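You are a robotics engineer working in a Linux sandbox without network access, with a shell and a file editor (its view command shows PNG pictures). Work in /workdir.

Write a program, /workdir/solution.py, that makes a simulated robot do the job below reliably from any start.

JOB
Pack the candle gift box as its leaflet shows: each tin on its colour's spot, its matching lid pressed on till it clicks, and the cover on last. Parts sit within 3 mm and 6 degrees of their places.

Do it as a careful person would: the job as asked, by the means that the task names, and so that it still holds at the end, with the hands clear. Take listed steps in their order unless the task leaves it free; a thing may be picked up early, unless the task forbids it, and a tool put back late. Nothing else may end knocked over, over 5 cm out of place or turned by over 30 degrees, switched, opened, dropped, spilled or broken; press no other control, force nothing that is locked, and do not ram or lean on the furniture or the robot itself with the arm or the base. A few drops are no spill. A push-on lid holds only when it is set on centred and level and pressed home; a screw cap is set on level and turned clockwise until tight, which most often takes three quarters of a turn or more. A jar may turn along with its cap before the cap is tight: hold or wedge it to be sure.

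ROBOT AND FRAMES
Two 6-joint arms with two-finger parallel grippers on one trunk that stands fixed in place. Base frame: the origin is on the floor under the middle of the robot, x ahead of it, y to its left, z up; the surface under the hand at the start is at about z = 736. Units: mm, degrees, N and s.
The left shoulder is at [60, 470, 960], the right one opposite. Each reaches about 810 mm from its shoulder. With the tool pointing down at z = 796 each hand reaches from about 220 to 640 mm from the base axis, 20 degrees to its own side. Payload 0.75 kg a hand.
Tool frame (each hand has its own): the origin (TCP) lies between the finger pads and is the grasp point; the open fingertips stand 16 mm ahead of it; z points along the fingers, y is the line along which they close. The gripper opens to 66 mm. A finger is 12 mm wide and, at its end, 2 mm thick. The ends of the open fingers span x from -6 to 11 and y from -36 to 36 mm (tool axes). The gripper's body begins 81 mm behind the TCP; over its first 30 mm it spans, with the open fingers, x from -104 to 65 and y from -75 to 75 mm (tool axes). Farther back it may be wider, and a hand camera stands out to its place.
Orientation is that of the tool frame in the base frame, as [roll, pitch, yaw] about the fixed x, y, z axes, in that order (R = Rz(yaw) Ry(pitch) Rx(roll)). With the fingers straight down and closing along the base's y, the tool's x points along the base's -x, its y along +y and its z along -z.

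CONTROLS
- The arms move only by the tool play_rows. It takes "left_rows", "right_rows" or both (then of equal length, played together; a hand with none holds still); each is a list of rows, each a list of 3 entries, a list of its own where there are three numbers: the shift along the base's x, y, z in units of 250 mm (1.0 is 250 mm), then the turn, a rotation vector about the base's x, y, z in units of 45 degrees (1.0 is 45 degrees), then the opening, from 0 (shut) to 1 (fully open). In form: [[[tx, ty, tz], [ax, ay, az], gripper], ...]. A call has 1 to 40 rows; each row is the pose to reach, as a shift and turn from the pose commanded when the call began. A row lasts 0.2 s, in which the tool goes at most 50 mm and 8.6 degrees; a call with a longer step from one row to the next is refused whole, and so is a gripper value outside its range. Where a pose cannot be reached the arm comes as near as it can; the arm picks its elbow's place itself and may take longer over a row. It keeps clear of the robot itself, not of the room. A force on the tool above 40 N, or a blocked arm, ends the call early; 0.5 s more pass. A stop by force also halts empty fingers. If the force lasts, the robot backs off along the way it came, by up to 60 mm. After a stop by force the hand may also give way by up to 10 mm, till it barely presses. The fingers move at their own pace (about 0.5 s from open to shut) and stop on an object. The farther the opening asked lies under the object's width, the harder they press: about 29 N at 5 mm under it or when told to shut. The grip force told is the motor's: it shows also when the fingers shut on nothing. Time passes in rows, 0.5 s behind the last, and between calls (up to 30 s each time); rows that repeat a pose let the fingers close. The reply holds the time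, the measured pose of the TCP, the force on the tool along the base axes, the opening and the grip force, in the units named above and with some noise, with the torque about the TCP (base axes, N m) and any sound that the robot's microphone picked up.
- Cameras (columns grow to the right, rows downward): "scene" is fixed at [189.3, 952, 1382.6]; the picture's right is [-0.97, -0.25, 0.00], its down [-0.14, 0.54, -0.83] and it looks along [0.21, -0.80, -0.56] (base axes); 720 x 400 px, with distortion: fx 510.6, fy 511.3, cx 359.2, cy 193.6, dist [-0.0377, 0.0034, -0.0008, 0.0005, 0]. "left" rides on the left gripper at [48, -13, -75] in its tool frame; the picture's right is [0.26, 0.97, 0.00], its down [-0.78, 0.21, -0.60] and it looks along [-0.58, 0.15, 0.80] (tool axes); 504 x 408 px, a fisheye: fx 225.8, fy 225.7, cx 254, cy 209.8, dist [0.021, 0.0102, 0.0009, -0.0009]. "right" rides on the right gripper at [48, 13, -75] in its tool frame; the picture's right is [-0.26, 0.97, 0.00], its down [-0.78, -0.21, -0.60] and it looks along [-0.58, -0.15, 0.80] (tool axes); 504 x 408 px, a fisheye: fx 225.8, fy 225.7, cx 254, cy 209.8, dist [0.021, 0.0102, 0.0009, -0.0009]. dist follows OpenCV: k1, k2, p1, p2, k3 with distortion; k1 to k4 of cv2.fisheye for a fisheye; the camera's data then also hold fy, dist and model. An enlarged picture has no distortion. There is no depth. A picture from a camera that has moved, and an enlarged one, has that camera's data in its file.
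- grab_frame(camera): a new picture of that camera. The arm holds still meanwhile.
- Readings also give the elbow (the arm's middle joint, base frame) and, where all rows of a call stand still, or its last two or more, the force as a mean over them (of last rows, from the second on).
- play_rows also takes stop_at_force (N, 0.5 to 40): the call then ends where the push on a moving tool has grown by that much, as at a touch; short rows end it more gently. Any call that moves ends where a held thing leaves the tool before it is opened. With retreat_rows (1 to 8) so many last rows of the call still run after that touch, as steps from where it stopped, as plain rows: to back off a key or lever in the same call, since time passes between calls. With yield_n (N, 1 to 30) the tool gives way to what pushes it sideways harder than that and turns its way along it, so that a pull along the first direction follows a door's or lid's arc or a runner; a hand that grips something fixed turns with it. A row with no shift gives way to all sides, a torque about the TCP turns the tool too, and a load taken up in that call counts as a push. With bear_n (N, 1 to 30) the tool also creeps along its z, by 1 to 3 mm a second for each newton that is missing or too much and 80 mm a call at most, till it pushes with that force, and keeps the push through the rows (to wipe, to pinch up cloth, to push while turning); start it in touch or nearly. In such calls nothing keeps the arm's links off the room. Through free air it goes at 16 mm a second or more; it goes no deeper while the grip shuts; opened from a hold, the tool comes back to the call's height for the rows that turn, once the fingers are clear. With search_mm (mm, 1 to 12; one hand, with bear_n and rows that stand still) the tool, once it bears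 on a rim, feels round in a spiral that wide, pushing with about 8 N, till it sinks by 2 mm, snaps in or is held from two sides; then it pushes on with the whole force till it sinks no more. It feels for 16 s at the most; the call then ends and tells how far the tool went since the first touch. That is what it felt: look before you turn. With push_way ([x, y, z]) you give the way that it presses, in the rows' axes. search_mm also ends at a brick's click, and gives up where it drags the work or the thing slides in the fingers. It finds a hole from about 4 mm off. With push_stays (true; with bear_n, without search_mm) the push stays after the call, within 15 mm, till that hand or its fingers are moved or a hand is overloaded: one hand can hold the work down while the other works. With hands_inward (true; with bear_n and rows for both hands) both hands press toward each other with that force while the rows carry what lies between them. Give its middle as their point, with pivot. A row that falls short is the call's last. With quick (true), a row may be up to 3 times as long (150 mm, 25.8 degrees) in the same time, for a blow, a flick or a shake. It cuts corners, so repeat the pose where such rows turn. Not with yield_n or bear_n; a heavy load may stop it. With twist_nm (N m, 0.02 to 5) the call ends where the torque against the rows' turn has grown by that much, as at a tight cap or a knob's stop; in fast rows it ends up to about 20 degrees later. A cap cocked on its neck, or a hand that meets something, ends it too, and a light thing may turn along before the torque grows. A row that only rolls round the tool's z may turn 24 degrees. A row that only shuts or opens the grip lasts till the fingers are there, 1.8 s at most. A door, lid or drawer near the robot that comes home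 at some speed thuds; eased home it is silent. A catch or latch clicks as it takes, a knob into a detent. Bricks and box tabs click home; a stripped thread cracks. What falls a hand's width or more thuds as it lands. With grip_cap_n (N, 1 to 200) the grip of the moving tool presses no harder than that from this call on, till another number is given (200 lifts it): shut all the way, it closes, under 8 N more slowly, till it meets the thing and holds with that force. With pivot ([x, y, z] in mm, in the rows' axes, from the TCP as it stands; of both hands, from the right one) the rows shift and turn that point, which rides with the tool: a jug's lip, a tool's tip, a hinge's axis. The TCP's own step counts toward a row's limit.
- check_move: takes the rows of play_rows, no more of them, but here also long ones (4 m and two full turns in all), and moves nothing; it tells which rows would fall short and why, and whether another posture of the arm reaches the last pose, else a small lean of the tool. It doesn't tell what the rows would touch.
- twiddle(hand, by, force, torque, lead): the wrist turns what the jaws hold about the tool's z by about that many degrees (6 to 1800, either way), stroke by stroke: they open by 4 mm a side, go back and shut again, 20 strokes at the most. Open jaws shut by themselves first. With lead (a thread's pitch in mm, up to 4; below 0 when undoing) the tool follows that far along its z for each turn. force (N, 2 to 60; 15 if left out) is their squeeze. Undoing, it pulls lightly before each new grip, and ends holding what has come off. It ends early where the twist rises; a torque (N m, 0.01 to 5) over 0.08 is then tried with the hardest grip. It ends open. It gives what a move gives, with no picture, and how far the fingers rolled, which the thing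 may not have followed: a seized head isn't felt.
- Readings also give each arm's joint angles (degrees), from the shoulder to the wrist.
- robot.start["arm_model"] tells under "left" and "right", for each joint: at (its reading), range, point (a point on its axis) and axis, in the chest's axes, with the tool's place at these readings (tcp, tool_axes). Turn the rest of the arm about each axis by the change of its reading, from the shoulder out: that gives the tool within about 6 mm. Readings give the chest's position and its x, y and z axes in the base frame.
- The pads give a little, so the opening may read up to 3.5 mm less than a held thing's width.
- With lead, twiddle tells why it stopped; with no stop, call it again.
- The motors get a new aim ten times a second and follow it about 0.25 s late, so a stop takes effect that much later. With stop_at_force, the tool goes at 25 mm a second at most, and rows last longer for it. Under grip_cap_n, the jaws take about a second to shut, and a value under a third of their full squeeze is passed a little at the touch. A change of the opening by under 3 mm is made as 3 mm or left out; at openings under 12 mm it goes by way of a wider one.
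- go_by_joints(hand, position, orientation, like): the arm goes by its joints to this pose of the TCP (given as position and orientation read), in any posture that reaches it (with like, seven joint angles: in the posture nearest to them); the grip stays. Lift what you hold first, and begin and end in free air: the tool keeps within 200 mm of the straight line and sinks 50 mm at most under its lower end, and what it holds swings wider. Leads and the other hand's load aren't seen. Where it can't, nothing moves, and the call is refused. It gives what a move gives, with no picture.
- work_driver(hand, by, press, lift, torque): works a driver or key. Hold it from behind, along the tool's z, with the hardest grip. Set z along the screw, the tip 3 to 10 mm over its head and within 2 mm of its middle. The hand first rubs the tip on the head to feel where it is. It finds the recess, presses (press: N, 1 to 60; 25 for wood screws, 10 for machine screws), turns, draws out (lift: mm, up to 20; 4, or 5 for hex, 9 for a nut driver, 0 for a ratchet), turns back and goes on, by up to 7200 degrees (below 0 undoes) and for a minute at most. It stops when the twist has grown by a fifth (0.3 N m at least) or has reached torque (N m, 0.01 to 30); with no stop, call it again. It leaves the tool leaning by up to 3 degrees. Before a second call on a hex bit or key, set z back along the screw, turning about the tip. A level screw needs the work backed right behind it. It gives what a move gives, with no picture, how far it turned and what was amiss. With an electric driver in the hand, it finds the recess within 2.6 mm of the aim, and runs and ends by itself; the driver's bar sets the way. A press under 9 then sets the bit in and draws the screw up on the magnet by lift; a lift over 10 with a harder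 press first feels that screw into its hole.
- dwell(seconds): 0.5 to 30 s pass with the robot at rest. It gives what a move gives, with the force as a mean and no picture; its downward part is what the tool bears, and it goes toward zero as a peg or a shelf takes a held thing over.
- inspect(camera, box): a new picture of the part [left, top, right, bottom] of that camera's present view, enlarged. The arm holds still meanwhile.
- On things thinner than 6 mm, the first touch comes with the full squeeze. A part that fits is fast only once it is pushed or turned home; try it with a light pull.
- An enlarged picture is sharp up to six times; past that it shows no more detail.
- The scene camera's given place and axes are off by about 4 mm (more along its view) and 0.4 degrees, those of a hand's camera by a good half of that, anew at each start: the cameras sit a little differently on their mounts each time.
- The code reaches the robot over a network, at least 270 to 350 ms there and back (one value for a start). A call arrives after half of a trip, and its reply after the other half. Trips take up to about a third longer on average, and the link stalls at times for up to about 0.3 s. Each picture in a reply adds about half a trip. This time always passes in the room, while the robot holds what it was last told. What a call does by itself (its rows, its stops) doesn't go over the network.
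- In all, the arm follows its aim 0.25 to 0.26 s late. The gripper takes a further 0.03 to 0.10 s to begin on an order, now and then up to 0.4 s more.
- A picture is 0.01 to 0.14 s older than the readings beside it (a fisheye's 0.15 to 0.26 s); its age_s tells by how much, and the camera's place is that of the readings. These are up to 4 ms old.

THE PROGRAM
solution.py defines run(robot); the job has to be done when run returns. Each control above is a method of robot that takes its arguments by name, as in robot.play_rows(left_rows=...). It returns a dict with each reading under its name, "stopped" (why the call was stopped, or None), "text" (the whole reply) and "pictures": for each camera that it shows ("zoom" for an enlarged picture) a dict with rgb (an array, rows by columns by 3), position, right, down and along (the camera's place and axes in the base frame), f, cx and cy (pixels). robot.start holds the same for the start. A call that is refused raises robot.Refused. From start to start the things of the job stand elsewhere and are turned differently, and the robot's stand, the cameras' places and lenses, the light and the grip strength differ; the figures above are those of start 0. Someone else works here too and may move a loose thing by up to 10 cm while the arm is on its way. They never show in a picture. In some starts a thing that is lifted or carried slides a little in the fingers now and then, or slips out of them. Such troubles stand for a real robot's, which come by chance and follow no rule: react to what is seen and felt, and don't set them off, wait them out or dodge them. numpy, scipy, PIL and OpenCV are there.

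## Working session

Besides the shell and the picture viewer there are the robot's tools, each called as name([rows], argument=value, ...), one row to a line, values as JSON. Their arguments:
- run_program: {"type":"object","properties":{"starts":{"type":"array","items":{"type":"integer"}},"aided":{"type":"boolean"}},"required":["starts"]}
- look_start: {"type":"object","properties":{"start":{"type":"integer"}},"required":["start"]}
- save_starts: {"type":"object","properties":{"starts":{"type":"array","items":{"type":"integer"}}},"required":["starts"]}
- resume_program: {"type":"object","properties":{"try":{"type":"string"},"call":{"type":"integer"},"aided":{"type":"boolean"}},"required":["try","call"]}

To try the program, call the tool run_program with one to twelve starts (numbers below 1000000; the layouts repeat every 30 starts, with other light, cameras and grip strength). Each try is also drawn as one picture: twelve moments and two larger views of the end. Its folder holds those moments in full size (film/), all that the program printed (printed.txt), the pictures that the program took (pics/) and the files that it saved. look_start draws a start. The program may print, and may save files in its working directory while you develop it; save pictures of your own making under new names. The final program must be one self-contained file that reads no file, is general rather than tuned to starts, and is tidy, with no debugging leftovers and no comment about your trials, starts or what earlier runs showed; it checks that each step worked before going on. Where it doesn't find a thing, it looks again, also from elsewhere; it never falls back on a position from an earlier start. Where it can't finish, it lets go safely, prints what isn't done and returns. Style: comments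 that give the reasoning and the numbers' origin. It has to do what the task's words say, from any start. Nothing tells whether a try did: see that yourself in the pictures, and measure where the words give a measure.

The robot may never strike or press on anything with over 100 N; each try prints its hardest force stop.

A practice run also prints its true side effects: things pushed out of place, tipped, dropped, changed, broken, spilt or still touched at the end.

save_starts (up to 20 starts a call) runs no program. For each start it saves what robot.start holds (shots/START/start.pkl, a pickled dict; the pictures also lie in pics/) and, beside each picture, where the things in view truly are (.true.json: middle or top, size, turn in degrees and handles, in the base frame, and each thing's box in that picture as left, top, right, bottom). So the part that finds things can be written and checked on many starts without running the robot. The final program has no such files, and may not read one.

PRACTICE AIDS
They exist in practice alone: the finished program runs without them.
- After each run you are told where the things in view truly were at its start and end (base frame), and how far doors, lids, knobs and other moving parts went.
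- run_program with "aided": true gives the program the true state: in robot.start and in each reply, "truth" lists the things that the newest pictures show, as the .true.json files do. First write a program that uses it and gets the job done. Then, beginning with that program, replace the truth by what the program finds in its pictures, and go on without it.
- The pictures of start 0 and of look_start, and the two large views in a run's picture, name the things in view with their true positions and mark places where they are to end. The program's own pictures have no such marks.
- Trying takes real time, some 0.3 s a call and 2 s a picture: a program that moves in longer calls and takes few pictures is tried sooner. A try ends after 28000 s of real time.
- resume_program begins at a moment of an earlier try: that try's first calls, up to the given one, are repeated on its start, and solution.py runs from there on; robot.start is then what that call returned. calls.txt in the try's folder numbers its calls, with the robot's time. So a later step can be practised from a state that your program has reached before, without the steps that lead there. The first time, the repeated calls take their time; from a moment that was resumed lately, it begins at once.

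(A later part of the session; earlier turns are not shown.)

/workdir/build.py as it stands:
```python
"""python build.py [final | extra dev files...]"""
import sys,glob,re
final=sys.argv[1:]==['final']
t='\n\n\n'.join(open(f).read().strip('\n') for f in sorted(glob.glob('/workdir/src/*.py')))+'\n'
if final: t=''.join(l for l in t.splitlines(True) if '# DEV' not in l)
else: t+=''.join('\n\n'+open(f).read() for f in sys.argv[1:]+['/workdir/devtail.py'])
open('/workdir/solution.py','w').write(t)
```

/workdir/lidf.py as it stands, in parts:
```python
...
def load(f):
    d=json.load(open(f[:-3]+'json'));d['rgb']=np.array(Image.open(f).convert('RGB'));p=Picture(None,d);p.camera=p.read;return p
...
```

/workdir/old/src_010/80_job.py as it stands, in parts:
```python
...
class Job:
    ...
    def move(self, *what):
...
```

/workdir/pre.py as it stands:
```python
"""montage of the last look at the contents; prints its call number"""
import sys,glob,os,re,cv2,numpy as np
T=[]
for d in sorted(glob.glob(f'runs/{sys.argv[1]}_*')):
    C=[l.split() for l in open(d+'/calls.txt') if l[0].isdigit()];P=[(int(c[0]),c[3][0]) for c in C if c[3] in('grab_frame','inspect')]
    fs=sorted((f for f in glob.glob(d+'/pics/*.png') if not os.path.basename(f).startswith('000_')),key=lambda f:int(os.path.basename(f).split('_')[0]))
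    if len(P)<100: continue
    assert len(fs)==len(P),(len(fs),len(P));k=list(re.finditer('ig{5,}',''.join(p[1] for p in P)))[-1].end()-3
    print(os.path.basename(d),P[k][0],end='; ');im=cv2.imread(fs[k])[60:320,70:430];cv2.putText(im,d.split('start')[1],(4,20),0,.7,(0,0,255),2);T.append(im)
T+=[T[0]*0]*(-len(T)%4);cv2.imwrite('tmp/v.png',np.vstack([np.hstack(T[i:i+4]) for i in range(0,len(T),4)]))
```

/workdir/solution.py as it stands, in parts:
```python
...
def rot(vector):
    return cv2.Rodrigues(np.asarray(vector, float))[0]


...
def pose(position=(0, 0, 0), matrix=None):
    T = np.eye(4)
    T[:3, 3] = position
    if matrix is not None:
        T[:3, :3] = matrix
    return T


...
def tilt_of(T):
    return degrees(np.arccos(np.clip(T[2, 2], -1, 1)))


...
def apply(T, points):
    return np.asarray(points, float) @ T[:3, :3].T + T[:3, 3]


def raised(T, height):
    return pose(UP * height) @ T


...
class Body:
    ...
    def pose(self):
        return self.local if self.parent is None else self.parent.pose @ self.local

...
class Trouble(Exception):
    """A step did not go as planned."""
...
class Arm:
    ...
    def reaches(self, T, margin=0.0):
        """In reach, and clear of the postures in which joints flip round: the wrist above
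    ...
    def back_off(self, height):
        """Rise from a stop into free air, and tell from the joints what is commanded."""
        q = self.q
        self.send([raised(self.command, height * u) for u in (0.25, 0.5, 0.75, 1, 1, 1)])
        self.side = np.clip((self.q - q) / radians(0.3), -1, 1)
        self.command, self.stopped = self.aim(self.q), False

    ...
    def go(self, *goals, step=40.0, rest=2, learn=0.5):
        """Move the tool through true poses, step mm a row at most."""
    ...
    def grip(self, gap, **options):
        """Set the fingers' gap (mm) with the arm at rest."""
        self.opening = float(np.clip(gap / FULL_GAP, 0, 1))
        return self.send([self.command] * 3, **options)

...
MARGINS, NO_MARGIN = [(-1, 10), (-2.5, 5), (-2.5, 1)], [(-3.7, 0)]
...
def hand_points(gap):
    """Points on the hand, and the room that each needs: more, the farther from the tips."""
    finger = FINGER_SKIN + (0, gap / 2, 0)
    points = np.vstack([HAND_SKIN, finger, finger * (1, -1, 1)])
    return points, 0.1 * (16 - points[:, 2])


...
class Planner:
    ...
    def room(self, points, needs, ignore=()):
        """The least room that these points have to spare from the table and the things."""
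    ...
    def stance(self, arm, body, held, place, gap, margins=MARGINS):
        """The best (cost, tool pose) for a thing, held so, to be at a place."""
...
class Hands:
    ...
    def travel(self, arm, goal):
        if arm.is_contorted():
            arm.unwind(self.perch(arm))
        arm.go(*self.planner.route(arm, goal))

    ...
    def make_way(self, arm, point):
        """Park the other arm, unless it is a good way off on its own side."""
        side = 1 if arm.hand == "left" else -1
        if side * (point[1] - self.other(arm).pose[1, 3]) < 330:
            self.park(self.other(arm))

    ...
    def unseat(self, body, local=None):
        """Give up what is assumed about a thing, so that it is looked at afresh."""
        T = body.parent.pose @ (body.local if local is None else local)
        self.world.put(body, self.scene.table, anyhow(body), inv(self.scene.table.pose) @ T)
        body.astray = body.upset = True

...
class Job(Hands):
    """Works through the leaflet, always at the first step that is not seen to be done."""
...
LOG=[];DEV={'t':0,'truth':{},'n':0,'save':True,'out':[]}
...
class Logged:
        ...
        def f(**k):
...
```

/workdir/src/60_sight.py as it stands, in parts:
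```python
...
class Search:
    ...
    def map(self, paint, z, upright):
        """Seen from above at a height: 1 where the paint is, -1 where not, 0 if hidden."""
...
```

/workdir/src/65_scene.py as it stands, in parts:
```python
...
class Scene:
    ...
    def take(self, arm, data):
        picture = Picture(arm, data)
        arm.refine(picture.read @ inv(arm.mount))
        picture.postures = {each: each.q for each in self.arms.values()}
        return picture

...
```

```bash
cd /workdir && cat > exp_box.py <<'EOF'
STAGED={}
def bring(J,b,move,_bring=Job.bring):
    """practice only: let a tin go over the part-filled box"""
    rg=STAGED.setdefault('rg',np.random.default_rng(int(J.robot.start['left_position'][0]*10)));pick=STAGED.setdefault('c',int(rg.integers(1,6)))
    STAGED.get(b,[]).append((len(LOG),round(tilt_of(b.pose)),DEV['truth'].get(b.name,{}).get('tilt'),apply(inv(J.scene.box.pose)@b.pose,b.middle).round().tolist()))
    if b.kind!='tin' or len(STAGED)>2 or sum(map(J.is_in,J.scene.tins.values()))!=pick or not move.arm or move.seat.parent is J.scene.table: return _bring(J,b,move)
    STAGED[b]=[pick];J.take(b,move);arm=move.arm;arm.go(raised(arm.pose,25),step=10);J.make_way(arm,J.scene.box.pose[:3,3])
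    goal=raised(J.planner.stance(arm,b,b.local,move.seat.pose,move.grip.width+7,MARGINS+NO_MARGIN)[1],62)
    for i in range(80):
        a=rg.uniform(0,2*np.pi);T=goal.copy();T[:3,:3]=rot(np.array([np.cos(a),np.sin(a),0])*radians(rg.uniform(20,40)))@T[:3,:3];T[:2,3]+=rg.normal(0,10,2)
        if arm.reaches(T,5) and J.planner.room(apply(T,hand_points(66)[0]),5,[b])>0: break
    J.travel(arm,T);J.unseat(b);arm.held=None;arm.grip(66,grip_cap_n=200);arm.back_off(35);raise Trouble('staged')
Job.bring=bring
def finish(J,f=Job.finish):
    f(J);print({b.name:v for b,v in STAGED.items() if b not in('rg','c')})
Job.finish=finish
EOF
python build.py exp_box.py; cat src/60_sight.py src/65_scene.py | sed -n 1,420p
```

```text
# ---------------------------------------------------------------- finding things

MAP_STEP, MAP_REACH = 3.0, 560.0    # mm: a cell of the search maps, and half of their side
FLATTEST = np.sin(radians(21))      # a flatter view cannot place a thing that lies flat


def paint_maps(rgb, shade):
    light = np.float32(rgb / 255)
    value = light.max(-1)
    # Overexposure cuts off the red first, which would make orange pass for yellow, and pink for purple.
    light[light[..., 0] > 0.98, 0] = 1.08
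    hue, saturation, _ = cv2.split(cv2.cvtColor(light, cv2.COLOR_RGB2HSV))
    return {name: ((hue - h0) % 360 <= h1 - h0) & (saturation >= s0) & (saturation <= s1)
            & (value >= shade * v0) & (value <= v1 + 0.01) for name, (h0, h1, s0, s1, v0, v1) in HUES.items()}


def sample(image, pixels):
    return cv2.remap(image, np.float32(pixels), None, cv2.INTER_LINEAR)


class Search:
    """Looks in one picture for things that stand on the table round some point, by their paints."""

    def __init__(self, world, picture, middle, shade=1.0):
        self.world, self.picture, self.camera = world, picture, picture.camera
        self.layers, self.maps = {}, {}
        rows, columns = picture.rgb.shape[:2]
        pixels = np.stack(np.meshgrid(np.arange(1, columns, 3), np.arange(1, rows, 3)), -1)
        depth, paint = self.draw(pixels)
        self.depth, paint = (cv2.resize(np.float32(a), (columns, rows), interpolation=cv2.INTER_NEAREST)
                             for a in (depth * picture.shows(pixels), paint))
        # Paint that a known thing accounts for counts neither for nor against.
        foretold = paint_maps(paint[..., :3] * (paint != PAINT["table"]).any(-1, keepdims=True), shade)
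        self.votes = {}
        for name, there in paint_maps(cv2.GaussianBlur(picture.rgb, (0, 0), 0.8), shade).items():
            new = 1 - cv2.dilate(np.uint8(foretold[name]), np.ones((5, 5)))
            self.votes[name] = np.float32(np.where(there, new, -1.0))
        span = np.arange(-MAP_REACH, MAP_REACH, MAP_STEP)
        self.cells = middle[:2] + np.stack(np.meshgrid(span, span, indexing="ij"), -1)

    def draw(self, pixels, bodies=None):
        rays = self.picture.rays(pixels).reshape(-1, 3) @ self.camera[:3, :3].T
        depth, paint = self.world.cast(self.camera[:3, 3], rays, bodies)
        return depth.reshape(pixels.shape[:2]), paint.reshape(*pixels.shape[:2], 4)

    def pixels(self, points):
        """Where points show; off the picture if a known thing hides them."""
        local = apply(inv(self.camera), points)
        pixels = self.picture.project(local)
        pixels[sample(self.depth, pixels) < norm(local, axis=-1) - 8] = -9
        return pixels

    def map(self, paint, z, upright):
        """Seen from above at a height: 1 where the paint is, -1 where not, 0 if hidden."""
        if z not in self.layers:
            points = np.dstack([self.cells, np.full(self.cells.shape[:2], self.world.table.local[2, 3] + z)])
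            self.layers[z] = self.pixels(points)
            if not upright:
                self.layers[z][unit(points - self.camera[:3, 3])[..., 2] > -FLATTEST] = -9
        if (paint, z) not in self.maps:
            self.maps[paint, z] = np.pad(sample(self.votes[paint], self.layers[z]), 70)
        return self.maps[paint, z]

    def candidates(self, body, yaws, count):
        """The best places on the table for a body."""
        groups, (nx, ny) = probes(body), self.cells.shape[:2]
        scores = np.zeros((len(yaws), nx, ny), np.float32)
        for score, yaw in zip(scores, yaws):
            for paint, sign, points in groups:
                steps = (apply(flat(0, 0, 0, yaw), points)[:, :2] / MAP_STEP).round().astype(int) + 70
                votes = sum(self.map(paint, z, body.kind == "leaflet")[i:i + nx, j:j + ny]
                            for (i, j), z in zip(steps, points[:, 2]))
                score += votes * (sign / len(points) / len(groups))
            score[:] = cv2.GaussianBlur(score, (0, 0), 0.8)
        # Nothing else scores over 0.2 for the box's six spots, so it may be half hidden.
        found, least = [], 0.35 if body.kind == "box" else 0.5
        while len(found) < count and scores.max() > least:
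            k, i, j = np.unravel_index(scores.argmax(), scores.shape)
            found.append(flat(*self.cells[i, j], 0, yaws[k]))
            scores[:, norm(self.cells - self.cells[i, j], axis=2) < 40] = 0
        return found

    def likeness(self, body, local):
        """How well a drawing of a round thing at about this pose fits the picture."""
        ghost = Body(body.name, body.solids, self.world.table, local)
        middle = apply(inv(self.camera) @ ghost.pose, ghost.middle)
        half = int(42 * self.picture.focal[0] / norm(middle)) + 4
        span = np.arange(-half, half + 1)
        pixels = self.picture.project(middle) + np.stack(np.meshgrid(span, span), -1)
        paint = self.draw(pixels[4:-4, 4:-4], [ghost])[1]
        drawn = cv2.GaussianBlur(np.float32(paint[..., :3] @ FEATURES), (0, 0), 1.0)
        return cv2.matchTemplate(self.picture.colours(pixels) @ FEATURES, drawn, cv2.TM_CCOEFF_NORMED).max()

    def find(self, body, twins):
        """A pose for the body, or None. A tin and the lid of its colour are twins."""
        if not body.colour:
            # The leaflet faces the robot, more or less; of the others only the box has a front and a back.
            reach = {"box": 180, "leaflet": 72}.get(body.kind, 90)
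            return next(iter(self.candidates(body, np.arange(-reach, reach, 4.0) - 90, 1)), None)
        best, eye = (0.6, None), self.camera[:3, 3] - self.world.table.local[:3, 3]
        for local in self.candidates(body, [0.0], 3):
            # The twin's top, on the same line of sight, must explain the picture less well.
            ray = local[:3, 3] + UP * body.high[2] - eye
            rivals = [self.likeness(twin, flat(*(eye + ray * (twin.high[2] - eye[2]) / ray[2])[:2]))
                      for twin in twins]
            fit = self.likeness(body, local)
            if fit > max([best[0]] + rivals):
                best = (fit, local)
        return best[1]


def painted_points(body, random):
    """Points spread evenly over the telling paints of a body: (paint, points, normals)."""
    found = {}
    for way in unit(random.normal(size=(80, 3))):
        eye = body.middle + 1e4 * way
        disc = unit(np.cross(way, random.normal(size=(150, 3)))) * np.sqrt(random.random((150, 1)))
        rays = unit(body.middle + disc * norm(body.high - body.middle) - eye)
        hits = [solid.hit(eye, rays) for solid in body.solids]
        nearest = np.min([t for t, _ in hits], 0)
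        for solid, (t, normal) in zip(body.solids, hits):
            met = (t == nearest) & np.isfinite(t)
            if solid.name in HUES:
                found.setdefault(solid.name, []).append(np.c_[eye + rays[met] * t[met, None], normal[met]])
    every = sum(len(rows) for parts in found.values() for rows in parts) // 300 + 1
    return [(name, *np.hsplit(np.vstack(parts)[::every], 2)) for name, parts in found.items()]


def find_fallen(world, body, pictures):
    """The poses, any way up, that best lay a body's paints on what several pictures show.

    Random poses are bred: the best are kept and varied by less and less. Gives pairs of
    score and pose; the score is 1 if all of the paint is seen in all of the pictures.
    """
    random = np.random.default_rng(0)
    searches = [Search(world, picture, body.pose[:3, 3], shade=0.55) for picture in pictures]
    patches = painted_points(body, random)

    def lowest(turns):
        return world.table.local[2, 3] - (turns[:, 2] @ (body.corners - body.middle).T).min(1)

    def rate(places, turns, blur):
        score, area = np.zeros((2, len(places)))
        for search, (name, points, normals) in itertools.product(searches, patches):
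            points = (points - body.middle) @ turns.transpose(0, 2, 1) + places[:, None]
            sight = search.camera[:3, 3] - points
            facing = np.maximum((normals @ turns.transpose(0, 2, 1) * sight).sum(2), 0) / norm(sight, axis=2) ** 3
            # Print and shadow hide some paint, so missing paint counts only half.
            votes = cv2.GaussianBlur(np.maximum(search.votes[name], -0.5), (0, 0), blur)
            score += (facing * sample(votes, search.pixels(points))).sum(1)
            area += facing.sum(1)
        return score, area

    seeds = []
    for search in searches:
        pixels = np.argwhere(np.max([search.votes[name] for name, _, _ in patches], 0) > 0)[:, ::-1]
        rays = search.picture.rays(random.permutation(pixels)[:1500]) @ search.camera[:3, :3].T
        seeds += [(search.camera[:3, 3], ray) for ray in rays if ray[2] < -FLATTEST]
    if len(seeds) < 60:
        return []
    # The first poses rest on a face, with some painted point on a line of sight to that paint.
    # Half of them stay flat on the table, the others are free to lie on other things.
    count = 6000
    eyes, rays = random.choice(seeds, count).transpose(1, 0, 2)
    grounded = random.random(count) < 0.5
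    turns = Rotation.from_euler("xz", np.c_[random.integers(0, 4, count) * np.pi / 2, random.uniform(0, 7, count)])
    painted = turns.apply(random.choice(np.vstack([points for _, points, _ in patches]), count) - body.middle)
    heights = lowest(turns.as_matrix()) + random.uniform(0, 50, count) * ~grounded + painted[:, 2]
    places = eyes + rays * ((heights - eyes[:, 2]) / rays[:, 2])[:, None] - painted
    directions = unit(np.vstack([np.eye(3), -np.eye(3), list(itertools.product(both(1), repeat=3))]))
    for scale in np.geomspace(1, 0.04, 22):
        matrices = turns.as_matrix()
        places[:, 2] = np.maximum(places[:, 2] * ~grounded, lowest(matrices))
        score, area = rate(places, matrices, 0.7 + 3 * scale)
        # Poses that point different ways are bred apart, so that none dies out early.
        order = np.argsort(-score)
        breeds = (2 * (matrices[:, :, 2] @ directions.T).argmax(1) + grounded)[order]
        best = [order[breeds == breed][:4] for breed in np.unique(breeds)]
        result = [(score[i] / (area[i] + 1e-12), pose(places[i], matrices[i]) @ pose(-body.middle))
                  for i, *_ in best]
        kept = np.concatenate(best)
        parents = np.tile(kept, 12)
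        noise = random.normal(size=(len(parents), 6)) * scale * np.repeat(np.linspace(0, 1, 12), len(kept))[:, None]
        places, grounded = places[parents] + 16 * noise[:, :3], grounded[parents]
        noise[grounded, 3:5] = 0
        turns = Rotation.from_rotvec(0.4 * noise[:, 3:]) * turns[parents]
    return sorted(result, key=lambda each: -each[0])
# ---------------------------------------------------------------- keeping track

# A thing counts as seen when this share of its foretold edges is there. Tins mirror
# and carry print, and card differs little from the wooden rack, so less is asked of them.
SEEN_SHARE = {"tin": 0.45, "candle": 0.45, "lid": 0.6, "divider": 0.3, "matchbox": 0.42, "leaflet": 0.4}
USUAL_SHARE = 0.5
SHADED = 0.7    # times that share is asked of a thing in the shadow of a hand and its load
# The same for a fallen thing: wrong poses reach a share of 0.25 to 0.4, the right one 0.55 to 0.9.
POSSIBLE, LIKELY, SURE = 0.33, 0.47, 0.62
FIXED = np.zeros(6)
IN_RACK = spread(0.7, 0.3, 0.2, 1, 0, 0.1)  # a divider's play in its groove
DRIFT = spread(0.15, 0.15, 0, 0, 0, 0.05)   # of a thing on the table, from picture to picture


def standing(body):
    """The doubt about a thing that stands on the table; round ones have no turn."""
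    return spread(4, 4, 0, 0, 0, 0 if body.colour else 2.5)


def anyhow(body):
    """The doubt about a thing that may lie any way."""
    return spread(3, 3, 3, 4, 4, 0) if body.colour else spread(3, 3, 3, 3, 2, 2)


def borne_out(body, report, rigour=1.0):
    """A full box shows few edges of its own, so its tins may vouch for it. It takes half of
    those in view, since one of them stays in place if the box turns about it."""
    count, share = report.get(body, (0, 0))
    tins = [borne_out(b, report) for b in report
            if body.kind == "box" and b.parent is body and b.colour and report[b][0] >= 25]
    return count >= 12 and share >= rigour * SEEN_SHARE.get(body.kind, USUAL_SHARE) or 0 < len(tins) <= 2 * sum(tins)


class Scene:
    """The arms, the kit and the estimate, kept up to date picture by picture."""

    def __init__(self, robot):
        self.robot, self.world = robot, World()
        self.table = self.world.table
        self.arms = {hand: Arm(robot, self.world, hand) for hand in HANDS}
        self.things = []
        self.box = self.thing("box", "box", box_solids())
        self.box.tops = {c: BOX_FLOOR for c in COLOURS}     # the height at which each colour shows
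        self.cover = self.thing("cover", "cover", cover_solids())
        self.leaflet = self.thing("leaflet", "leaflet", leaflet_solids())
        self.rack = self.thing("rack", "rack", rack_solids())
        self.matchbox = self.thing("matchbox", "matchbox", matchbox_solids())
        self.lids = {c: self.thing(c + " lid", "lid", lid_solids(c), c) for c in COLOURS}
        self.tins = {c: self.thing(c + " tin", "tin", tin_solids(c), c) for c in COLOURS}
        short = divider_solids(SHORT_HALF, [0], (14, DIVIDER_HEIGHT))
        self.dividers = [
            self.thing("long divider", "divider", divider_solids(LONG_HALF, both(PITCH / 2), (0, 13.5))),
            self.thing("first short divider", "divider", short),
            self.thing("second short divider", "divider", short)]
        for divider, y in zip(self.dividers, RACK_SLOTS):
            self.world.put(divider, self.rack, IN_RACK, flat(0, y, RACK_FLOOR))
        self.report = {}
        self.leaflet.worth = 3      # only an obstacle, and only roughly modelled
        # Till the arms are calibrated the filter is kept several times looser, so that an
        # early error cannot lock in. The pictures are kept to be fitted all at once.
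        self.prior, self.album = self.world.cov.copy(), []
        self.world.slop, self.drift = 6 * SLOP, 8 * DRIFT

    def thing(self, name, kind, solids, colour=None):
        body = self.world.add(name, solids, self.table, np.eye(4), FIXED)
        body.kind, body.colour, body.known = kind, colour, False
        self.things.append(body)
        return body

    def packed(self, body):
        """A tin hides its spot, and any part darkens its compartment."""
        if body.colour and self.box.tops[body.colour] == BOX_FLOOR:
            self.box.tops[body.colour] = BOX_FLOOR + TIN_TOP
            self.box.solids.append(shade_solid(*SPOTS[body.colour], PITCH / 2, PITCH / 2))

    def closed(self, tin, lid):
        """Once a lid has clicked, it and its tin are one thing: a candle."""
        self.things.remove(lid)
        lid.known, tin.kind = False, "candle"
        tin.shape(tin.solids + lid_solids(lid.colour, LID_SEAT))

    def seen(self, body, rigour=1.0):
        """Whether the last picture bore out where the body is thought to be."""
        if body.parent is self.rack:    # it may lean by 10 degrees; the fingers will right it
            return self.seen(self.rack, rigour)
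        return borne_out(body, self.report, rigour)

    def missed(self, body):
        return body in self.things and self.report.get(body, (0, 0))[0] >= 25 and body.worth > 0 and not self.seen(body)

    def take(self, arm, data):
        picture = Picture(arm, data)
        arm.refine(picture.read @ inv(arm.mount))
        picture.postures = {each: each.q for each in self.arms.values()}
        return picture

    def look(self, arm):
        """Take a picture with a hand's camera and bring the estimate up to date."""
        return self.digest(self.take(arm, self.robot.grab_frame(camera=arm.hand)["pictures"][arm.hand]))

    def peer(self, arm, points):
        """The same with an enlarged picture of some points far off; nothing is searched for."""
        wide = Picture(arm, self.robot.start["pictures"][arm.hand])
        pixels = wide.project(apply(inv(arm.lens.pose), points))
        half = np.clip(np.ptp(pixels, axis=0).max() / 2 + 12, 55, 150)
        middle = np.clip((pixels.min(0) + pixels.max(0)) / 2, half, np.array(wide.rgb.shape[1::-1]) - half)
        box = [int(v) for v in np.r_[middle - half, middle + half]]
        picture = self.take(arm, self.robot.inspect(camera=arm.hand, box=box)["pictures"]["zoom"])
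        return self.digest(picture, search=False)

    def calibrate(self):
        """Fit the arms' errors and the layout to all pictures so far, afresh."""
        world = self.world
        start = world.shifted * (np.diag(self.prior) > 0)
        world.cov, world.slop, self.drift = self.prior.copy(), SLOP, DRIFT
        for body in self.things:
            if body.known and body.parent is self.table:
                world.loosen(body, 20 * body.play)
        self.report = world.observe(self.album, (8, 5, 3, 2, 1.5), start)
        self.album = None

    def digest(self, picture, search=True):
        world = self.world
        if self.album is not None:
            self.album.append(picture)
            world.loosen(picture.arm.lens, spread(1, 1, 1, 0, 0, 0))
        for body in self.things:
            if body.known and body.parent in (self.table, self.box) and body.kind != "divider":
                world.loosen(body, self.drift * (body.play > 0))
        before = world.snapshot()
        self.report = world.observe([picture])
        # What carries other things comes first: they may only have moved along with it.
        for rank in (True, False):
            nudged = [b for b in self.things if self.missed(b) and b.play.any()
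                      and (b in (self.box, self.rack)) == rank and not self.missed(b.parent)]
            if nudged:
                before = self.refit(picture, nudged, before, 2)
        slid = [arm.held for arm in self.arms.values() if self.missed(arm.held)]
        before = self.refit(picture, slid, before, 4)
        if search:
            wanted = [b for b in self.things if b.kind != "divider" and b.parent is self.table
                      and not self.seen(b) and (b.astray or self.missed(b) or not b.known)]
            # Big things first: they steady the estimate, and they hide the spots and the
            # drawings that could be taken for tins or lids.
            places = {}
            for group in ([b for b in wanted if not b.colour], [b for b in wanted if b.colour]):
                if group:
                    self.seek(picture, group, places, before)
            for body in self.things:
                body.astray = self.missed(body) or body.astray and not self.seen(body)
        picture.camera = picture.arm.lens.pose
        return picture

    def refit(self, picture, group, before, freedom):
        """Fit again with these bodies free to have shifted; keep that for those it helps."""
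        world, now = self.world, self.world.snapshot()
        while group:
            world.restore(before)
            for body in group:
                world.loosen(body, freedom * body.play)
            loose = world.snapshot()
            report = world.observe([picture], (12 * freedom, 8, 3, 2))
            helped = [b for b in group if borne_out(b, report) and report[b][1] > self.report[b][1] + 0.2]
            if helped == group:
                note('REFIT', freedom, [(b.name, self.report[b], report[b]) for b in group])  # DEV
                self.report = report
                return loose
            group = helped
        world.restore(now)
        return before

    def gauge(self, body, pictures):
        """Where on its parent pictures put a body that is left free, or None if nowhere."""
        now = self.world.snapshot()
        self.world.loosen(body, anyhow(body))
        report = self.world.observe(pictures, (20, 8, 3, 2))
        local = body.local
        self.world.restore(now)
        note('  gauge', report.get(body), tw(twist_to(np.eye(4), inv(body.local) @ local)))  # DEV
        return local if borne_out(body, report) else None

    def seek(self, picture, group, places, before):
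        """Search for these bodies, and fit the picture again with those that prove true."""
        world, lens = self.world, picture.arm.lens
        old = {body: self.report[body][1] if self.missed(body) else 0 for body in group}
        now, middle = world.snapshot(), (self.box if self.box.known else lens).pose[:3, 3]
        for body in group:
            body.known = False
        picture.camera = lens.pose
        search = Search(world, picture, middle)
        fresh = {body: search.find(body, [b for b in self.things if b.colour == body.colour and b is not body])
                 for body in group}
        fresh = {body: inv(lens.pose) @ self.table.pose @ local
                 for body, local in fresh.items() if local is not None and self.has_room(body, local)}
        world.restore(now)
        while fresh:
            world.restore(before)
            for body, in_view in {**places, **fresh}.items():
                self.introduce(body, lens.pose, in_view)
            report = world.observe([picture])
            false = [b for b in fresh if not borne_out(b, report) or report[b][1] < old[b] + 0.1]
            if not false:
                self.report = report
                places.update(fresh)
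                note('FOUND', [(b.name, report[b]) for b in fresh])  # DEV
                return
            for body in false:
                del fresh[body]
        world.restore(now)

    def seek_fallen(self, body, pictures, hints, least):
        """Search for a body that may lie any way up, or on others; gives a pose or None.

        The hints and its paints propose poses, and the share of its edges that are found decides.
        """
        world, now = self.world, self.world.snapshot()

        def proposals():
            yield from hints
            body.known = False
            yield from [T for score, T in find_fallen(world, body, pictures)[:10] if score > 0.15]

        def fit(T):
            world.put(body, self.table, anyhow(body), inv(self.table.pose) @ T)
            world.observe(pictures, (16, 6, 3, 2))
            counts, shares = np.transpose([world.observe([p], (2,)).get(body, (0, 0)) for p in pictures])
            share, T = counts @ shares / (counts.sum() + 20), body.pose
            possible = share > SURE or not self.overlaps(body)
            world.restore(now)
            return share * possible, T

        best = (least, None)
        for proposal in proposals():
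```

run_program(starts=[1,3,4,8,9,13], aided=true)

```text
start 1: the program ran to its end; ended at 1746 s after 885 calls; force stops 0; side effects: none; picture: runs/060_start1/film.png
truly, at the start (base frame, mm): teal gift box middle [499.0, 121.0, 753.0], turned -93.0 degrees; long divider middle [406.0, 379.0, 755.0], turned -98.0 degrees; short divider middle [370.0, 384.0, 755.0], turned -98.0 degrees; short divider middle [334.0, 389.0, 755.0], turned -98.0 degrees; purple candle tin middle [618.0, -133.0, 757.0], turned -146.0 degrees; pink candle tin middle [396.0, -206.0, 757.0], turned -116.0 degrees; yellow candle tin middle [616.0, -227.0, 757.0], turned -92.0 degrees; green candle tin middle [505.0, -126.0, 757.0], turned -81.0 degrees; blue candle tin middle [509.0, -44.0, 757.0], turned -63.0 degrees; orange candle tin middle [485.0, -218.0, 757.0], turned -51.0 degrees; long matchbox middle [383.0, 191.0, 757.0], turned -68.0 degrees; teal box cover middle [514.0, 376.0, 765.0], turned -92.0 degrees; purple tin lid middle [304.0, -20.0, 743.0], turned -100.0 degrees; pink tin lid middle [401.0, -112.0, 743.0], turned -90.0 degrees; yellow tin lid middle [305.0, -188.0, 743.0], turned -97.0 degrees; green tin lid middle [386.0, 69.0, 743.0], turned -101.0 degrees
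truly, at the end (base frame, mm): teal gift box middle [498.0, 121.0, 753.0], turned -93.0 degrees; teal box cover middle [497.0, 121.0, 780.0], turned -93.0 degrees; red tip plug middle [284.0, -429.0, 747.0], turned -93.0 degrees; mould tube middle [288.0, -351.0, 771.0], turned -93.0 degrees; blue candle middle [311.0, 614.0, 796.0], turned -93.0 degrees; red tip plug middle [361.0, -433.0, 747.0], turned -93.0 degrees; red candle middle [265.0, 617.0, 796.0], turned -93.0 degrees; mould tube middle [365.0, -355.0, 771.0], turned -93.0 degrees; brass wing nut middle [261.0, -567.0, 747.0], turned -81.0 degrees; green candle middle [219.0, 619.0, 796.0], turned -93.0 degrees; divider rack middle [366.0, 385.0, 743.0], turned -97.0 degrees; red tip plug middle [439.0, -437.0, 747.0], turned -93.0 degrees; mould tube middle [443.0, -359.0, 771.0], turned -93.0 degrees; mould stand middle [348.0, -641.0, 793.0], turned -93.0 degrees; candle rack middle [314.0, 642.0, 746.0], turned -93.0 degrees; brass candle cup middle [268.0, 673.0, 757.0], turned -93.0 degrees
Setback: staged
Setback: stopped in row 7 (right hand): the held thing left the tool
The gift box is packed.
{'green tin': [2, (246, 91, 90, [-73.0, -25.0, 29.0]), (272, 89, 90, [-106.0, -193.0, 27.0]), (291, 0, 0, [-106.0, -191.0, 21.0])]}
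TRUE 16 [('blue lid', (175.1, 0)), ('green tin', (1.7, 0)), ('green lid', (1.7, 0))] tilt 0
{'BLOCKED': 0, 'CENTRE': 2, 'FIND': 13, 'REFIT': 2, 'DRAW': 0}

start 3: the program ran to its end; ended at 1753 s after 893 calls; force stops 0; side effects: none; picture: runs/060_start3/film.png
truly, at the start (base frame, mm): teal gift box middle [522.0, 144.0, 748.0], turned -100.0 degrees; long divider middle [479.0, 384.0, 750.0], turned -96.0 degrees; short divider middle [443.0, 387.0, 750.0], turned -96.0 degrees; short divider middle [407.0, 391.0, 750.0], turned -96.0 degrees; purple candle tin middle [614.0, -130.0, 752.0], turned -136.0 degrees; pink candle tin middle [438.0, -197.0, 752.0], turned -119.0 degrees; yellow candle tin middle [683.0, -220.0, 752.0], turned -92.0 degrees; green candle tin middle [530.0, -122.0, 752.0], turned -85.0 degrees; blue candle tin middle [533.0, -41.0, 752.0], turned -69.0 degrees; orange candle tin middle [522.0, -205.0, 752.0], turned -51.0 degrees; long matchbox middle [382.0, 212.0, 752.0], turned -78.0 degrees; teal box cover middle [593.0, 391.0, 760.0], turned -95.0 degrees; purple tin lid middle [378.0, -15.0, 738.0], turned -86.0 degrees; pink tin lid middle [441.0, -120.0, 738.0], turned -98.0 degrees; yellow tin lid middle [343.0, -194.0, 738.0], turned -88.0 degrees; green tin lid middle [391.0, 67.0, 738.0], turned -103.0 degrees
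truly, at the end (base frame, mm): teal gift box middle [521.0, 141.0, 748.0], turned -100.0 degrees; teal box cover middle [521.0, 140.0, 775.0], turned -100.0 degrees; red tip plug middle [315.0, -415.0, 742.0], turned -96.0 degrees; brass wing nut middle [286.0, -551.0, 742.0], turned -84.0 degrees; mould tube middle [323.0, -336.0, 766.0], turned -96.0 degrees; red tip plug middle [392.0, -423.0, 742.0], turned -96.0 degrees; mould tube middle [400.0, -344.0, 766.0], turned -96.0 degrees; mould stand middle [369.0, -629.0, 788.0], turned -96.0 degrees; divider rack middle [441.0, 388.0, 738.0], turned -95.0 degrees; red tip plug middle [470.0, -430.0, 742.0], turned -96.0 degrees; mould tube middle [478.0, -352.0, 766.0], turned -96.0 degrees; pouring plate middle [493.0, -642.0, 748.0], turned -96.0 degrees; red tip plug middle [548.0, -438.0, 742.0], turned -96.0 degrees; plate rest middle [493.0, -642.0, 737.0], turned -96.0 degrees; mould tube middle [555.0, -360.0, 766.0], turned -96.0 degrees; mould leaflet middle [671.0, -660.0, 864.0], turned -96.0 degrees
Setback: stopped in row 6 (left hand): the held thing left the tool
Setback: stopped in row 4 (right hand): the held thing left the tool
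The gift box is packed.
{'green tin': [2, (229, 0, 0, [198.0, 24.0, 21.0])]}
TRUE 15 [('blue tin', (1.6, 0)), ('pink tin', (1.5, 0)), ('pink lid', (1.5, 0))] tilt 0
{'BLOCKED': 2, 'CENTRE': 0, 'FIND': 4, 'REFIT': 2, 'DRAW': 0}

start 4: the program ran to its end; ended at 1354 s after 703 calls; force stops 0; side effects: none; picture: runs/060_start4/film.png
truly, at the start (base frame, mm): teal gift box middle [442.0, 198.0, 757.0], turned -102.0 degrees; long divider middle [331.0, 451.0, 759.0], turned -87.0 degrees; short divider middle [295.0, 449.0, 759.0], turned -87.0 degrees; short divider middle [259.0, 447.0, 759.0], turned -87.0 degrees; purple candle tin middle [567.0, -62.0, 761.0], turned -128.0 degrees; pink candle tin middle [402.0, -152.0, 761.0], turned -111.0 degrees; yellow candle tin middle [596.0, -144.0, 761.0], turned -88.0 degrees; green candle tin middle [483.0, -65.0, 761.0], turned -77.0 degrees; blue candle tin middle [504.0, 24.0, 761.0], turned -57.0 degrees; orange candle tin middle [517.0, -153.0, 761.0], turned -39.0 degrees; long matchbox middle [310.0, 264.0, 761.0], turned -100.0 degrees; teal box cover middle [478.0, 448.0, 769.0], turned -90.0 degrees; purple tin lid middle [301.0, 19.0, 747.0], turned -106.0 degrees; pink tin lid middle [396.0, -64.0, 747.0], turned -93.0 degrees; yellow tin lid middle [303.0, -145.0, 747.0], turned -81.0 degrees; green tin lid middle [291.0, 109.0, 747.0], turned -100.0 degrees
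truly, at the end (base frame, mm): teal gift box middle [439.0, 199.0, 757.0], turned -101.0 degrees; teal box cover middle [439.0, 199.0, 784.0], turned -101.0 degrees; brass wing nut middle [299.0, -522.0, 751.0], turned -76.0 degrees; divider rack middle [292.0, 449.0, 747.0], turned -86.0 degrees; red tip plug middle [309.0, -384.0, 751.0], turned -88.0 degrees; red tip plug middle [387.0, -381.0, 751.0], turned -88.0 degrees; mould tube middle [306.0, -305.0, 775.0], turned -88.0 degrees; yellow candle middle [292.0, 660.0, 800.0], turned -88.0 degrees; mould stand middle [391.0, -589.0, 797.0], turned -88.0 degrees; blue candle middle [246.0, 658.0, 800.0], turned -88.0 degrees; mould tube middle [384.0, -302.0, 775.0], turned -88.0 degrees; red tip plug middle [465.0, -378.0, 751.0], turned -88.0 degrees; mould tube middle [462.0, -299.0, 775.0], turned -88.0 degrees; candle rack middle [246.0, 686.0, 750.0], turned -88.0 degrees; pouring plate middle [516.0, -585.0, 757.0], turned -88.0 degrees; plate rest middle [516.0, -585.0, 746.0], turned -88.0 degrees
Setback: staged
The gift box is packed.
{'blue tin': [1, (190, 39, 39, [-16.0, -32.0, 36.0]), (207, 0, 0, [-75.0, -197.0, 21.0])]}
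TRUE 15 [('green lid', (2.0, 0)), ('purple lid', (1.8, 0)), ('green tin', (1.7, 0))] tilt 0
{'BLOCKED': 0, 'CENTRE': 1, 'FIND': 5, 'REFIT': 0, 'DRAW': 0}

start 8: the program ran to its end; ended at 1434 s after 730 calls; force stops 0; side effects: none; picture: runs/060_start8/film.png
truly, at the start (base frame, mm): teal gift box middle [440.0, 207.0, 753.0], turned -84.0 degrees; long divider middle [351.0, 430.0, 756.0], turned -93.0 degrees; short divider middle [315.0, 432.0, 756.0], turned -93.0 degrees; short divider middle [279.0, 434.0, 756.0], turned -93.0 degrees; purple candle tin middle [591.0, -32.0, 758.0], turned -128.0 degrees; pink candle tin middle [412.0, -134.0, 758.0], turned -108.0 degrees; yellow candle tin middle [605.0, -129.0, 758.0], turned -96.0 degrees; green candle tin middle [488.0, -43.0, 758.0], turned -74.0 degrees; blue candle tin middle [482.0, 46.0, 758.0], turned -46.0 degrees; orange candle tin middle [496.0, -127.0, 758.0], turned -40.0 degrees; long matchbox middle [330.0, 220.0, 758.0], turned -81.0 degrees; teal box cover middle [460.0, 470.0, 765.0], turned -85.0 degrees; purple tin lid middle [315.0, 38.0, 744.0], turned -81.0 degrees; pink tin lid middle [399.0, -52.0, 744.0], turned -80.0 degrees; yellow tin lid middle [324.0, -132.0, 744.0], turned -91.0 degrees; green tin lid middle [322.0, 112.0, 744.0], turned -89.0 degrees
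truly, at the end (base frame, mm): teal gift box middle [440.0, 207.0, 753.0], turned -83.0 degrees; teal box cover middle [441.0, 206.0, 781.0], turned -83.0 degrees; brass wing nut middle [327.0, -510.0, 748.0], turned -73.0 degrees; divider rack middle [310.0, 432.0, 743.0], turned -93.0 degrees; red tip plug middle [331.0, -371.0, 748.0], turned -85.0 degrees; mould tube middle [324.0, -292.0, 772.0], turned -85.0 degrees; red tip plug middle [408.0, -364.0, 748.0], turned -85.0 degrees; mould stand middle [423.0, -572.0, 794.0], turned -85.0 degrees; mould tube middle [402.0, -286.0, 772.0], turned -85.0 degrees; red tip plug middle [486.0, -358.0, 748.0], turned -85.0 degrees; mould tube middle [479.0, -279.0, 772.0], turned -85.0 degrees; pouring plate middle [548.0, -561.0, 753.0], turned -85.0 degrees; plate rest middle [548.0, -561.0, 743.0], turned -85.0 degrees; red tip plug middle [564.0, -351.0, 748.0], turned -85.0 degrees; mould tube middle [557.0, -272.0, 772.0], turned -85.0 degrees; gift box leaflet middle [664.0, 245.0, 870.0], turned -84.0 degrees
Setback: stopped in row 5 (left hand): the held thing left the tool
Setback: staged
The gift box is packed.
{'pink tin': [4, (313, 44, 43, [-16.0, 30.0, 35.0]), (332, 0, 0, [19.0, -153.0, 21.0])]}
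TRUE 15 [('pink tin', (1.4, 0)), ('cover', (1.4, 0)), ('pink lid', (1.4, 0))] tilt 0
{'BLOCKED': 0, 'CENTRE': 0, 'FIND': 6, 'REFIT': 3, 'DRAW': 0}

start 9: the program ran to its end; ended at 1745 s after 840 calls; force stops 0; side effects: none; picture: runs/060_start9/film.png
truly, at the start (base frame, mm): teal gift box middle [455.0, 134.0, 761.0], turned -89.0 degrees; long divider middle [429.0, 380.0, 763.0], turned -89.0 degrees; short divider middle [393.0, 380.0, 763.0], turned -89.0 degrees; short divider middle [357.0, 379.0, 763.0], turned -89.0 degrees; purple candle tin middle [575.0, -120.0, 765.0], turned -133.0 degrees; pink candle tin middle [400.0, -189.0, 765.0], turned -110.0 degrees; yellow candle tin middle [599.0, -210.0, 765.0], turned -110.0 degrees; green candle tin middle [480.0, -110.0, 765.0], turned -90.0 degrees; blue candle tin middle [505.0, -31.0, 765.0], turned -62.0 degrees; orange candle tin middle [508.0, -205.0, 765.0], turned -49.0 degrees; long matchbox middle [356.0, 193.0, 765.0], turned -84.0 degrees; teal box cover middle [531.0, 397.0, 773.0], turned -93.0 degrees; purple tin lid middle [324.0, -27.0, 751.0], turned -80.0 degrees; pink tin lid middle [396.0, -99.0, 751.0], turned -90.0 degrees; yellow tin lid middle [292.0, -185.0, 751.0], turned -98.0 degrees; green tin lid middle [305.0, 83.0, 751.0], turned -96.0 degrees
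truly, at the end (base frame, mm): teal gift box middle [455.0, 132.0, 761.0], turned -89.0 degrees; teal box cover middle [454.0, 131.0, 788.0], turned -89.0 degrees; red tip plug middle [291.0, -420.0, 755.0], turned -93.0 degrees; mould tube middle [295.0, -341.0, 779.0], turned -93.0 degrees; red tip plug middle [369.0, -423.0, 755.0], turned -93.0 degrees; blue candle middle [316.0, 624.0, 804.0], turned -93.0 degrees; brass wing nut middle [269.0, -557.0, 755.0], turned -81.0 degrees; red candle middle [270.0, 627.0, 804.0], turned -93.0 degrees; mould tube middle [373.0, -345.0, 779.0], turned -93.0 degrees; yellow candle middle [362.0, 622.0, 804.0], turned -93.0 degrees; green candle middle [224.0, 629.0, 804.0], turned -93.0 degrees; divider rack middle [388.0, 380.0, 751.0], turned -88.0 degrees; red tip plug middle [447.0, -427.0, 755.0], turned -93.0 degrees; mould tube middle [451.0, -348.0, 779.0], turned -93.0 degrees; mould stand middle [356.0, -631.0, 801.0], turned -93.0 degrees; candle rack middle [318.0, 652.0, 754.0], turned -93.0 degrees
Setback: staged
Setback: stopped in row 7 (left hand): the held thing left the tool
Setback: stopped in row 6 (right hand): the held thing left the tool
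The gift box is packed.
{'blue tin': [1, (158, 90, 90, [-9.0, -28.0, 29.0]), (185, 90, 90, [-14.0, -28.0, 30.0]), (220, 90, 90, [85.0, -101.0, 26.0]), (241, 0, 0, [84.0, -162.0, 21.0])]}
TRUE 16 [('blue lid', (167.3, 0)), ('orange tin', (1.6, 0)), ('long divider', (1.5, 0))] tilt 1
{'BLOCKED': 0, 'CENTRE': 1, 'FIND': 10, 'REFIT': 3, 'DRAW': 0}

start 13: the program ran to its end; ended at 1648 s after 870 calls; force stops 0; side effects: none; picture: runs/060_start13/film.png
truly, at the start (base frame, mm): teal gift box middle [553.0, 140.0, 753.0], turned -101.0 degrees; long divider middle [475.0, 364.0, 755.0], turned -98.0 degrees; short divider middle [439.0, 369.0, 755.0], turned -98.0 degrees; short divider middle [403.0, 374.0, 755.0], turned -98.0 degrees; purple candle tin middle [613.0, -142.0, 757.0], turned -136.0 degrees; pink candle tin middle [434.0, -209.0, 757.0], turned -128.0 degrees; yellow candle tin middle [702.0, -212.0, 757.0], turned -100.0 degrees; green candle tin middle [533.0, -134.0, 757.0], turned -90.0 degrees; blue candle tin middle [558.0, -33.0, 757.0], turned -77.0 degrees; orange candle tin middle [520.0, -214.0, 757.0], turned -67.0 degrees; long matchbox middle [417.0, 161.0, 757.0], turned -104.0 degrees; teal box cover middle [598.0, 376.0, 765.0], turned -96.0 degrees; purple tin lid middle [367.0, -40.0, 743.0], turned -101.0 degrees; pink tin lid middle [448.0, -115.0, 743.0], turned -93.0 degrees; yellow tin lid middle [348.0, -206.0, 743.0], turned -99.0 degrees; green tin lid middle [382.0, 45.0, 743.0], turned -118.0 degrees
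truly, at the end (base frame, mm): teal gift box middle [555.0, 139.0, 753.0], turned -101.0 degrees; teal box cover middle [555.0, 139.0, 780.0], turned -101.0 degrees; red tip plug middle [313.0, -426.0, 748.0], turned -96.0 degrees; mould tube middle [321.0, -347.0, 771.0], turned -96.0 degrees; brass wing nut middle [284.0, -561.0, 747.0], turned -84.0 degrees; red tip plug middle [391.0, -434.0, 748.0], turned -96.0 degrees; mould tube middle [399.0, -355.0, 771.0], turned -96.0 degrees; yellow candle middle [441.0, 611.0, 796.0], turned -96.0 degrees; red tip plug middle [468.0, -442.0, 748.0], turned -96.0 degrees; divider rack middle [436.0, 369.0, 743.0], turned -98.0 degrees; mould tube middle [476.0, -363.0, 771.0], turned -96.0 degrees; mould stand middle [366.0, -640.0, 793.0], turned -96.0 degrees; candle rack middle [399.0, 643.0, 746.0], turned -96.0 degrees; red tip plug middle [546.0, -450.0, 748.0], turned -96.0 degrees; mould tube middle [554.0, -371.0, 771.0], turned -96.0 degrees; pouring plate middle [490.0, -653.0, 753.0], turned -96.0 degrees
Setback: staged
The gift box is packed.
{'pink tin': [4, (328, 90, 90, [-6.0, 29.0, 29.0]), (355, 91, 90, [-58.0, -187.0, 27.0]), (388, 0, 0, [-57.0, -188.0, 21.0])]}
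TRUE 16 [('blue lid', (2.3, 0)), ('purple lid', (1.7, 0)), ('matchbox', (1.5, 0))] tilt 0
{'BLOCKED': 2, 'CENTRE': 3, 'FIND': 4, 'REFIT': 5, 'DRAW': 0}
```

```bash
cd /workdir && python pre.py 060; python - <<'EOF'
import pickle
for s in (1,9):
    L=pickle.load(open(f'/workdir/runs/060_start{s}/log.pkl','rb'))
    idx=[i for i,(n,k,r) in enumerate(L) if isinstance(r,dict) and any('blue' in t['name'] and 'lid' in t['name'] for t in r.get('truth') or [])]
    print('\n',s,len(L),'blue lid listed at calls',idx)
EOF
grep -n -E "MOVE blue lid|placed blue lid" runs/060_start{1,9}/notes.txt | cut -c1-150
```

```text
060_start1 850; 060_start13 841; 060_start3 858; 060_start4 675; 060_start8 699; 060_start9 807; 
 1 886 blue lid listed at calls [27, 28, 31, 32, 43, 44, 45, 46, 47, 48, 49, 50, 51, 52, 53, 54, 55, 56, 57, 58, 59, 60, 61, 62, 63, 64, 84, 85, 86, 87, 88, 89, 90, 91, 92, 93, 94, 95, 96, 97, 98, 99, 100, 101, 102, 112, 113, 114, 115, 116, 117, 118, 119, 120, 121, 122, 123, 124, 125, 126, 127, 128, 129, 130, 131, 132, 133, 134, 145, 146, 147, 148, 149, 150, 151, 152, 153, 154, 155, 156, 157, 158, 159, 160, 161, 162, 163, 164, 165, 174, 175, 176, 177, 178, 179, 180, 181, 182, 183, 184, 185, 186, 187, 188, 189, 190, 191, 192, 193, 194, 195, 196, 197, 198, 199, 200, 211, 212, 213, 214, 215, 216, 217, 218, 219, 220, 221, 222, 223, 224, 239, 240, 241, 242, 243, 244, 245, 246, 247, 248, 249, 250, 251, 252, 253, 254, 255, 256, 257, 258, 259, 260, 261, 262, 263, 264, 265, 266, 267, 268, 273, 274, 275, 276, 277, 278, 279, 280, 281, 282, 283, 284, 285, 286, 287, 288, 289, 290, 291, 292, 293, 294, 295, 296, 297, 298, 299, 300, 301, 302, 303, 304, 305, 306, 307, 308, 309, 310, 311, 312, 313, 314, 315, 316, 317, 318, 319, 320, 321, 322, 323, 324, 325, 326, 327, 328, 329, 330, 331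, 332, 333, 334, 335, 354, 355, 356, 357, 358, 359, 360, 361, 362, 363, 405, 406]

 9 841 blue lid listed at calls [27, 28, 31, 32, 42, 43, 44, 45, 46, 47, 48, 49, 50, 51, 52, 53, 54, 55, 56, 70, 71, 72, 73, 74, 75, 76, 77, 78, 79, 80, 81, 82, 83, 84, 85, 86, 87, 99, 100, 101, 102, 103, 104, 105, 106, 107, 108, 109, 110, 111, 112, 113, 114, 123, 124, 125, 126, 127, 128, 129, 130, 131, 132, 133, 134, 135, 136, 137, 159, 160, 161, 162, 163, 164, 165, 166, 167, 176, 177, 184, 185, 186, 187, 188, 189, 190, 191, 192, 193, 207, 208, 215, 216, 250, 251, 252, 253, 254, 255, 256, 257, 258, 259, 260, 261, 262, 263, 264, 265, 266, 315, 316, 317, 318, 319, 320, 321, 322, 323, 324, 325, 326, 327, 328, 329, 330, 331, 332, 333, 334, 357, 358, 359, 400, 401, 402]
runs/060_start1/notes.txt:623:[560 1147s] MOVE blue lid 1.36 blue tin 0
runs/060_start1/notes.txt:661:[593 1201s] placed blue lid [ 0.45 -0. 0. ]
runs/060_start9/notes.txt:639:[519 1152s] MOVE blue lid 0.95 blue tin 0
runs/060_start9/notes.txt:695:[567 1234s] placed blue lid [0.27 0. 0. ]
```

View /workdir/tmp/v.png

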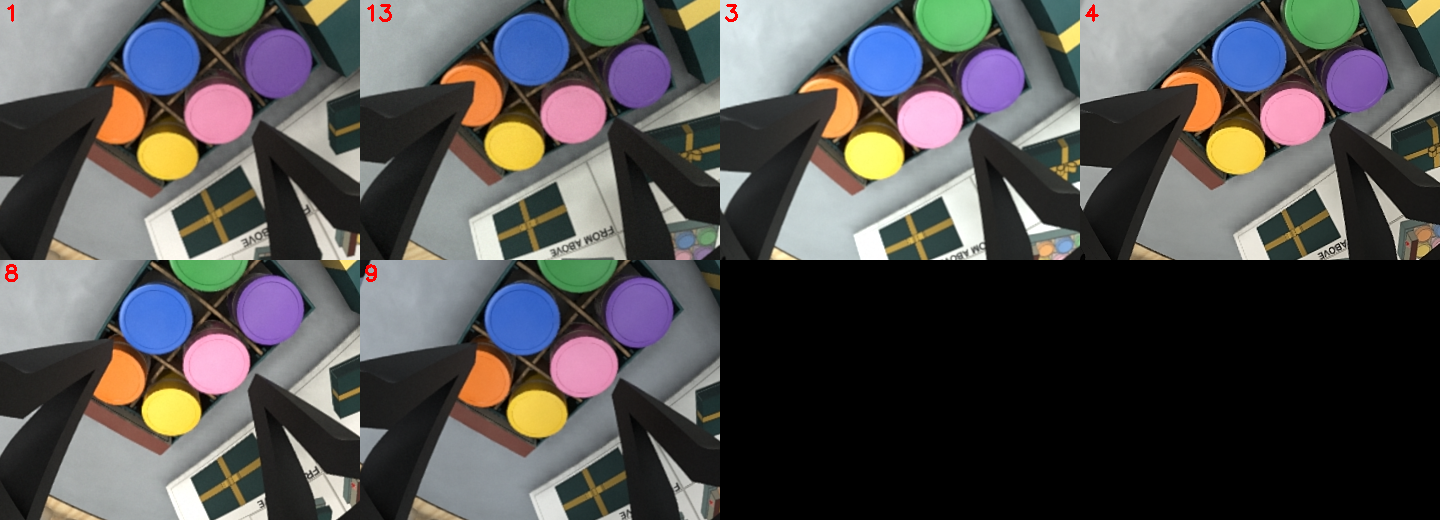

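```bash
cd /workdir && python build.py final && cp solution.py old/final_v5.py && rm -rf old/src_v5 && cp -r src old/src_v5 && python -c "import solution" && awk 'length>120' solution.py | wc -l; grep -n -E "note\(|DEV|truth|open\(|traceback|pickle" solution.py; wc -l solution.py; df -h /workdir | tail -1
```

```text
0
2536 solution.py
/dev/vda        252G   23G   59G  28% /
```

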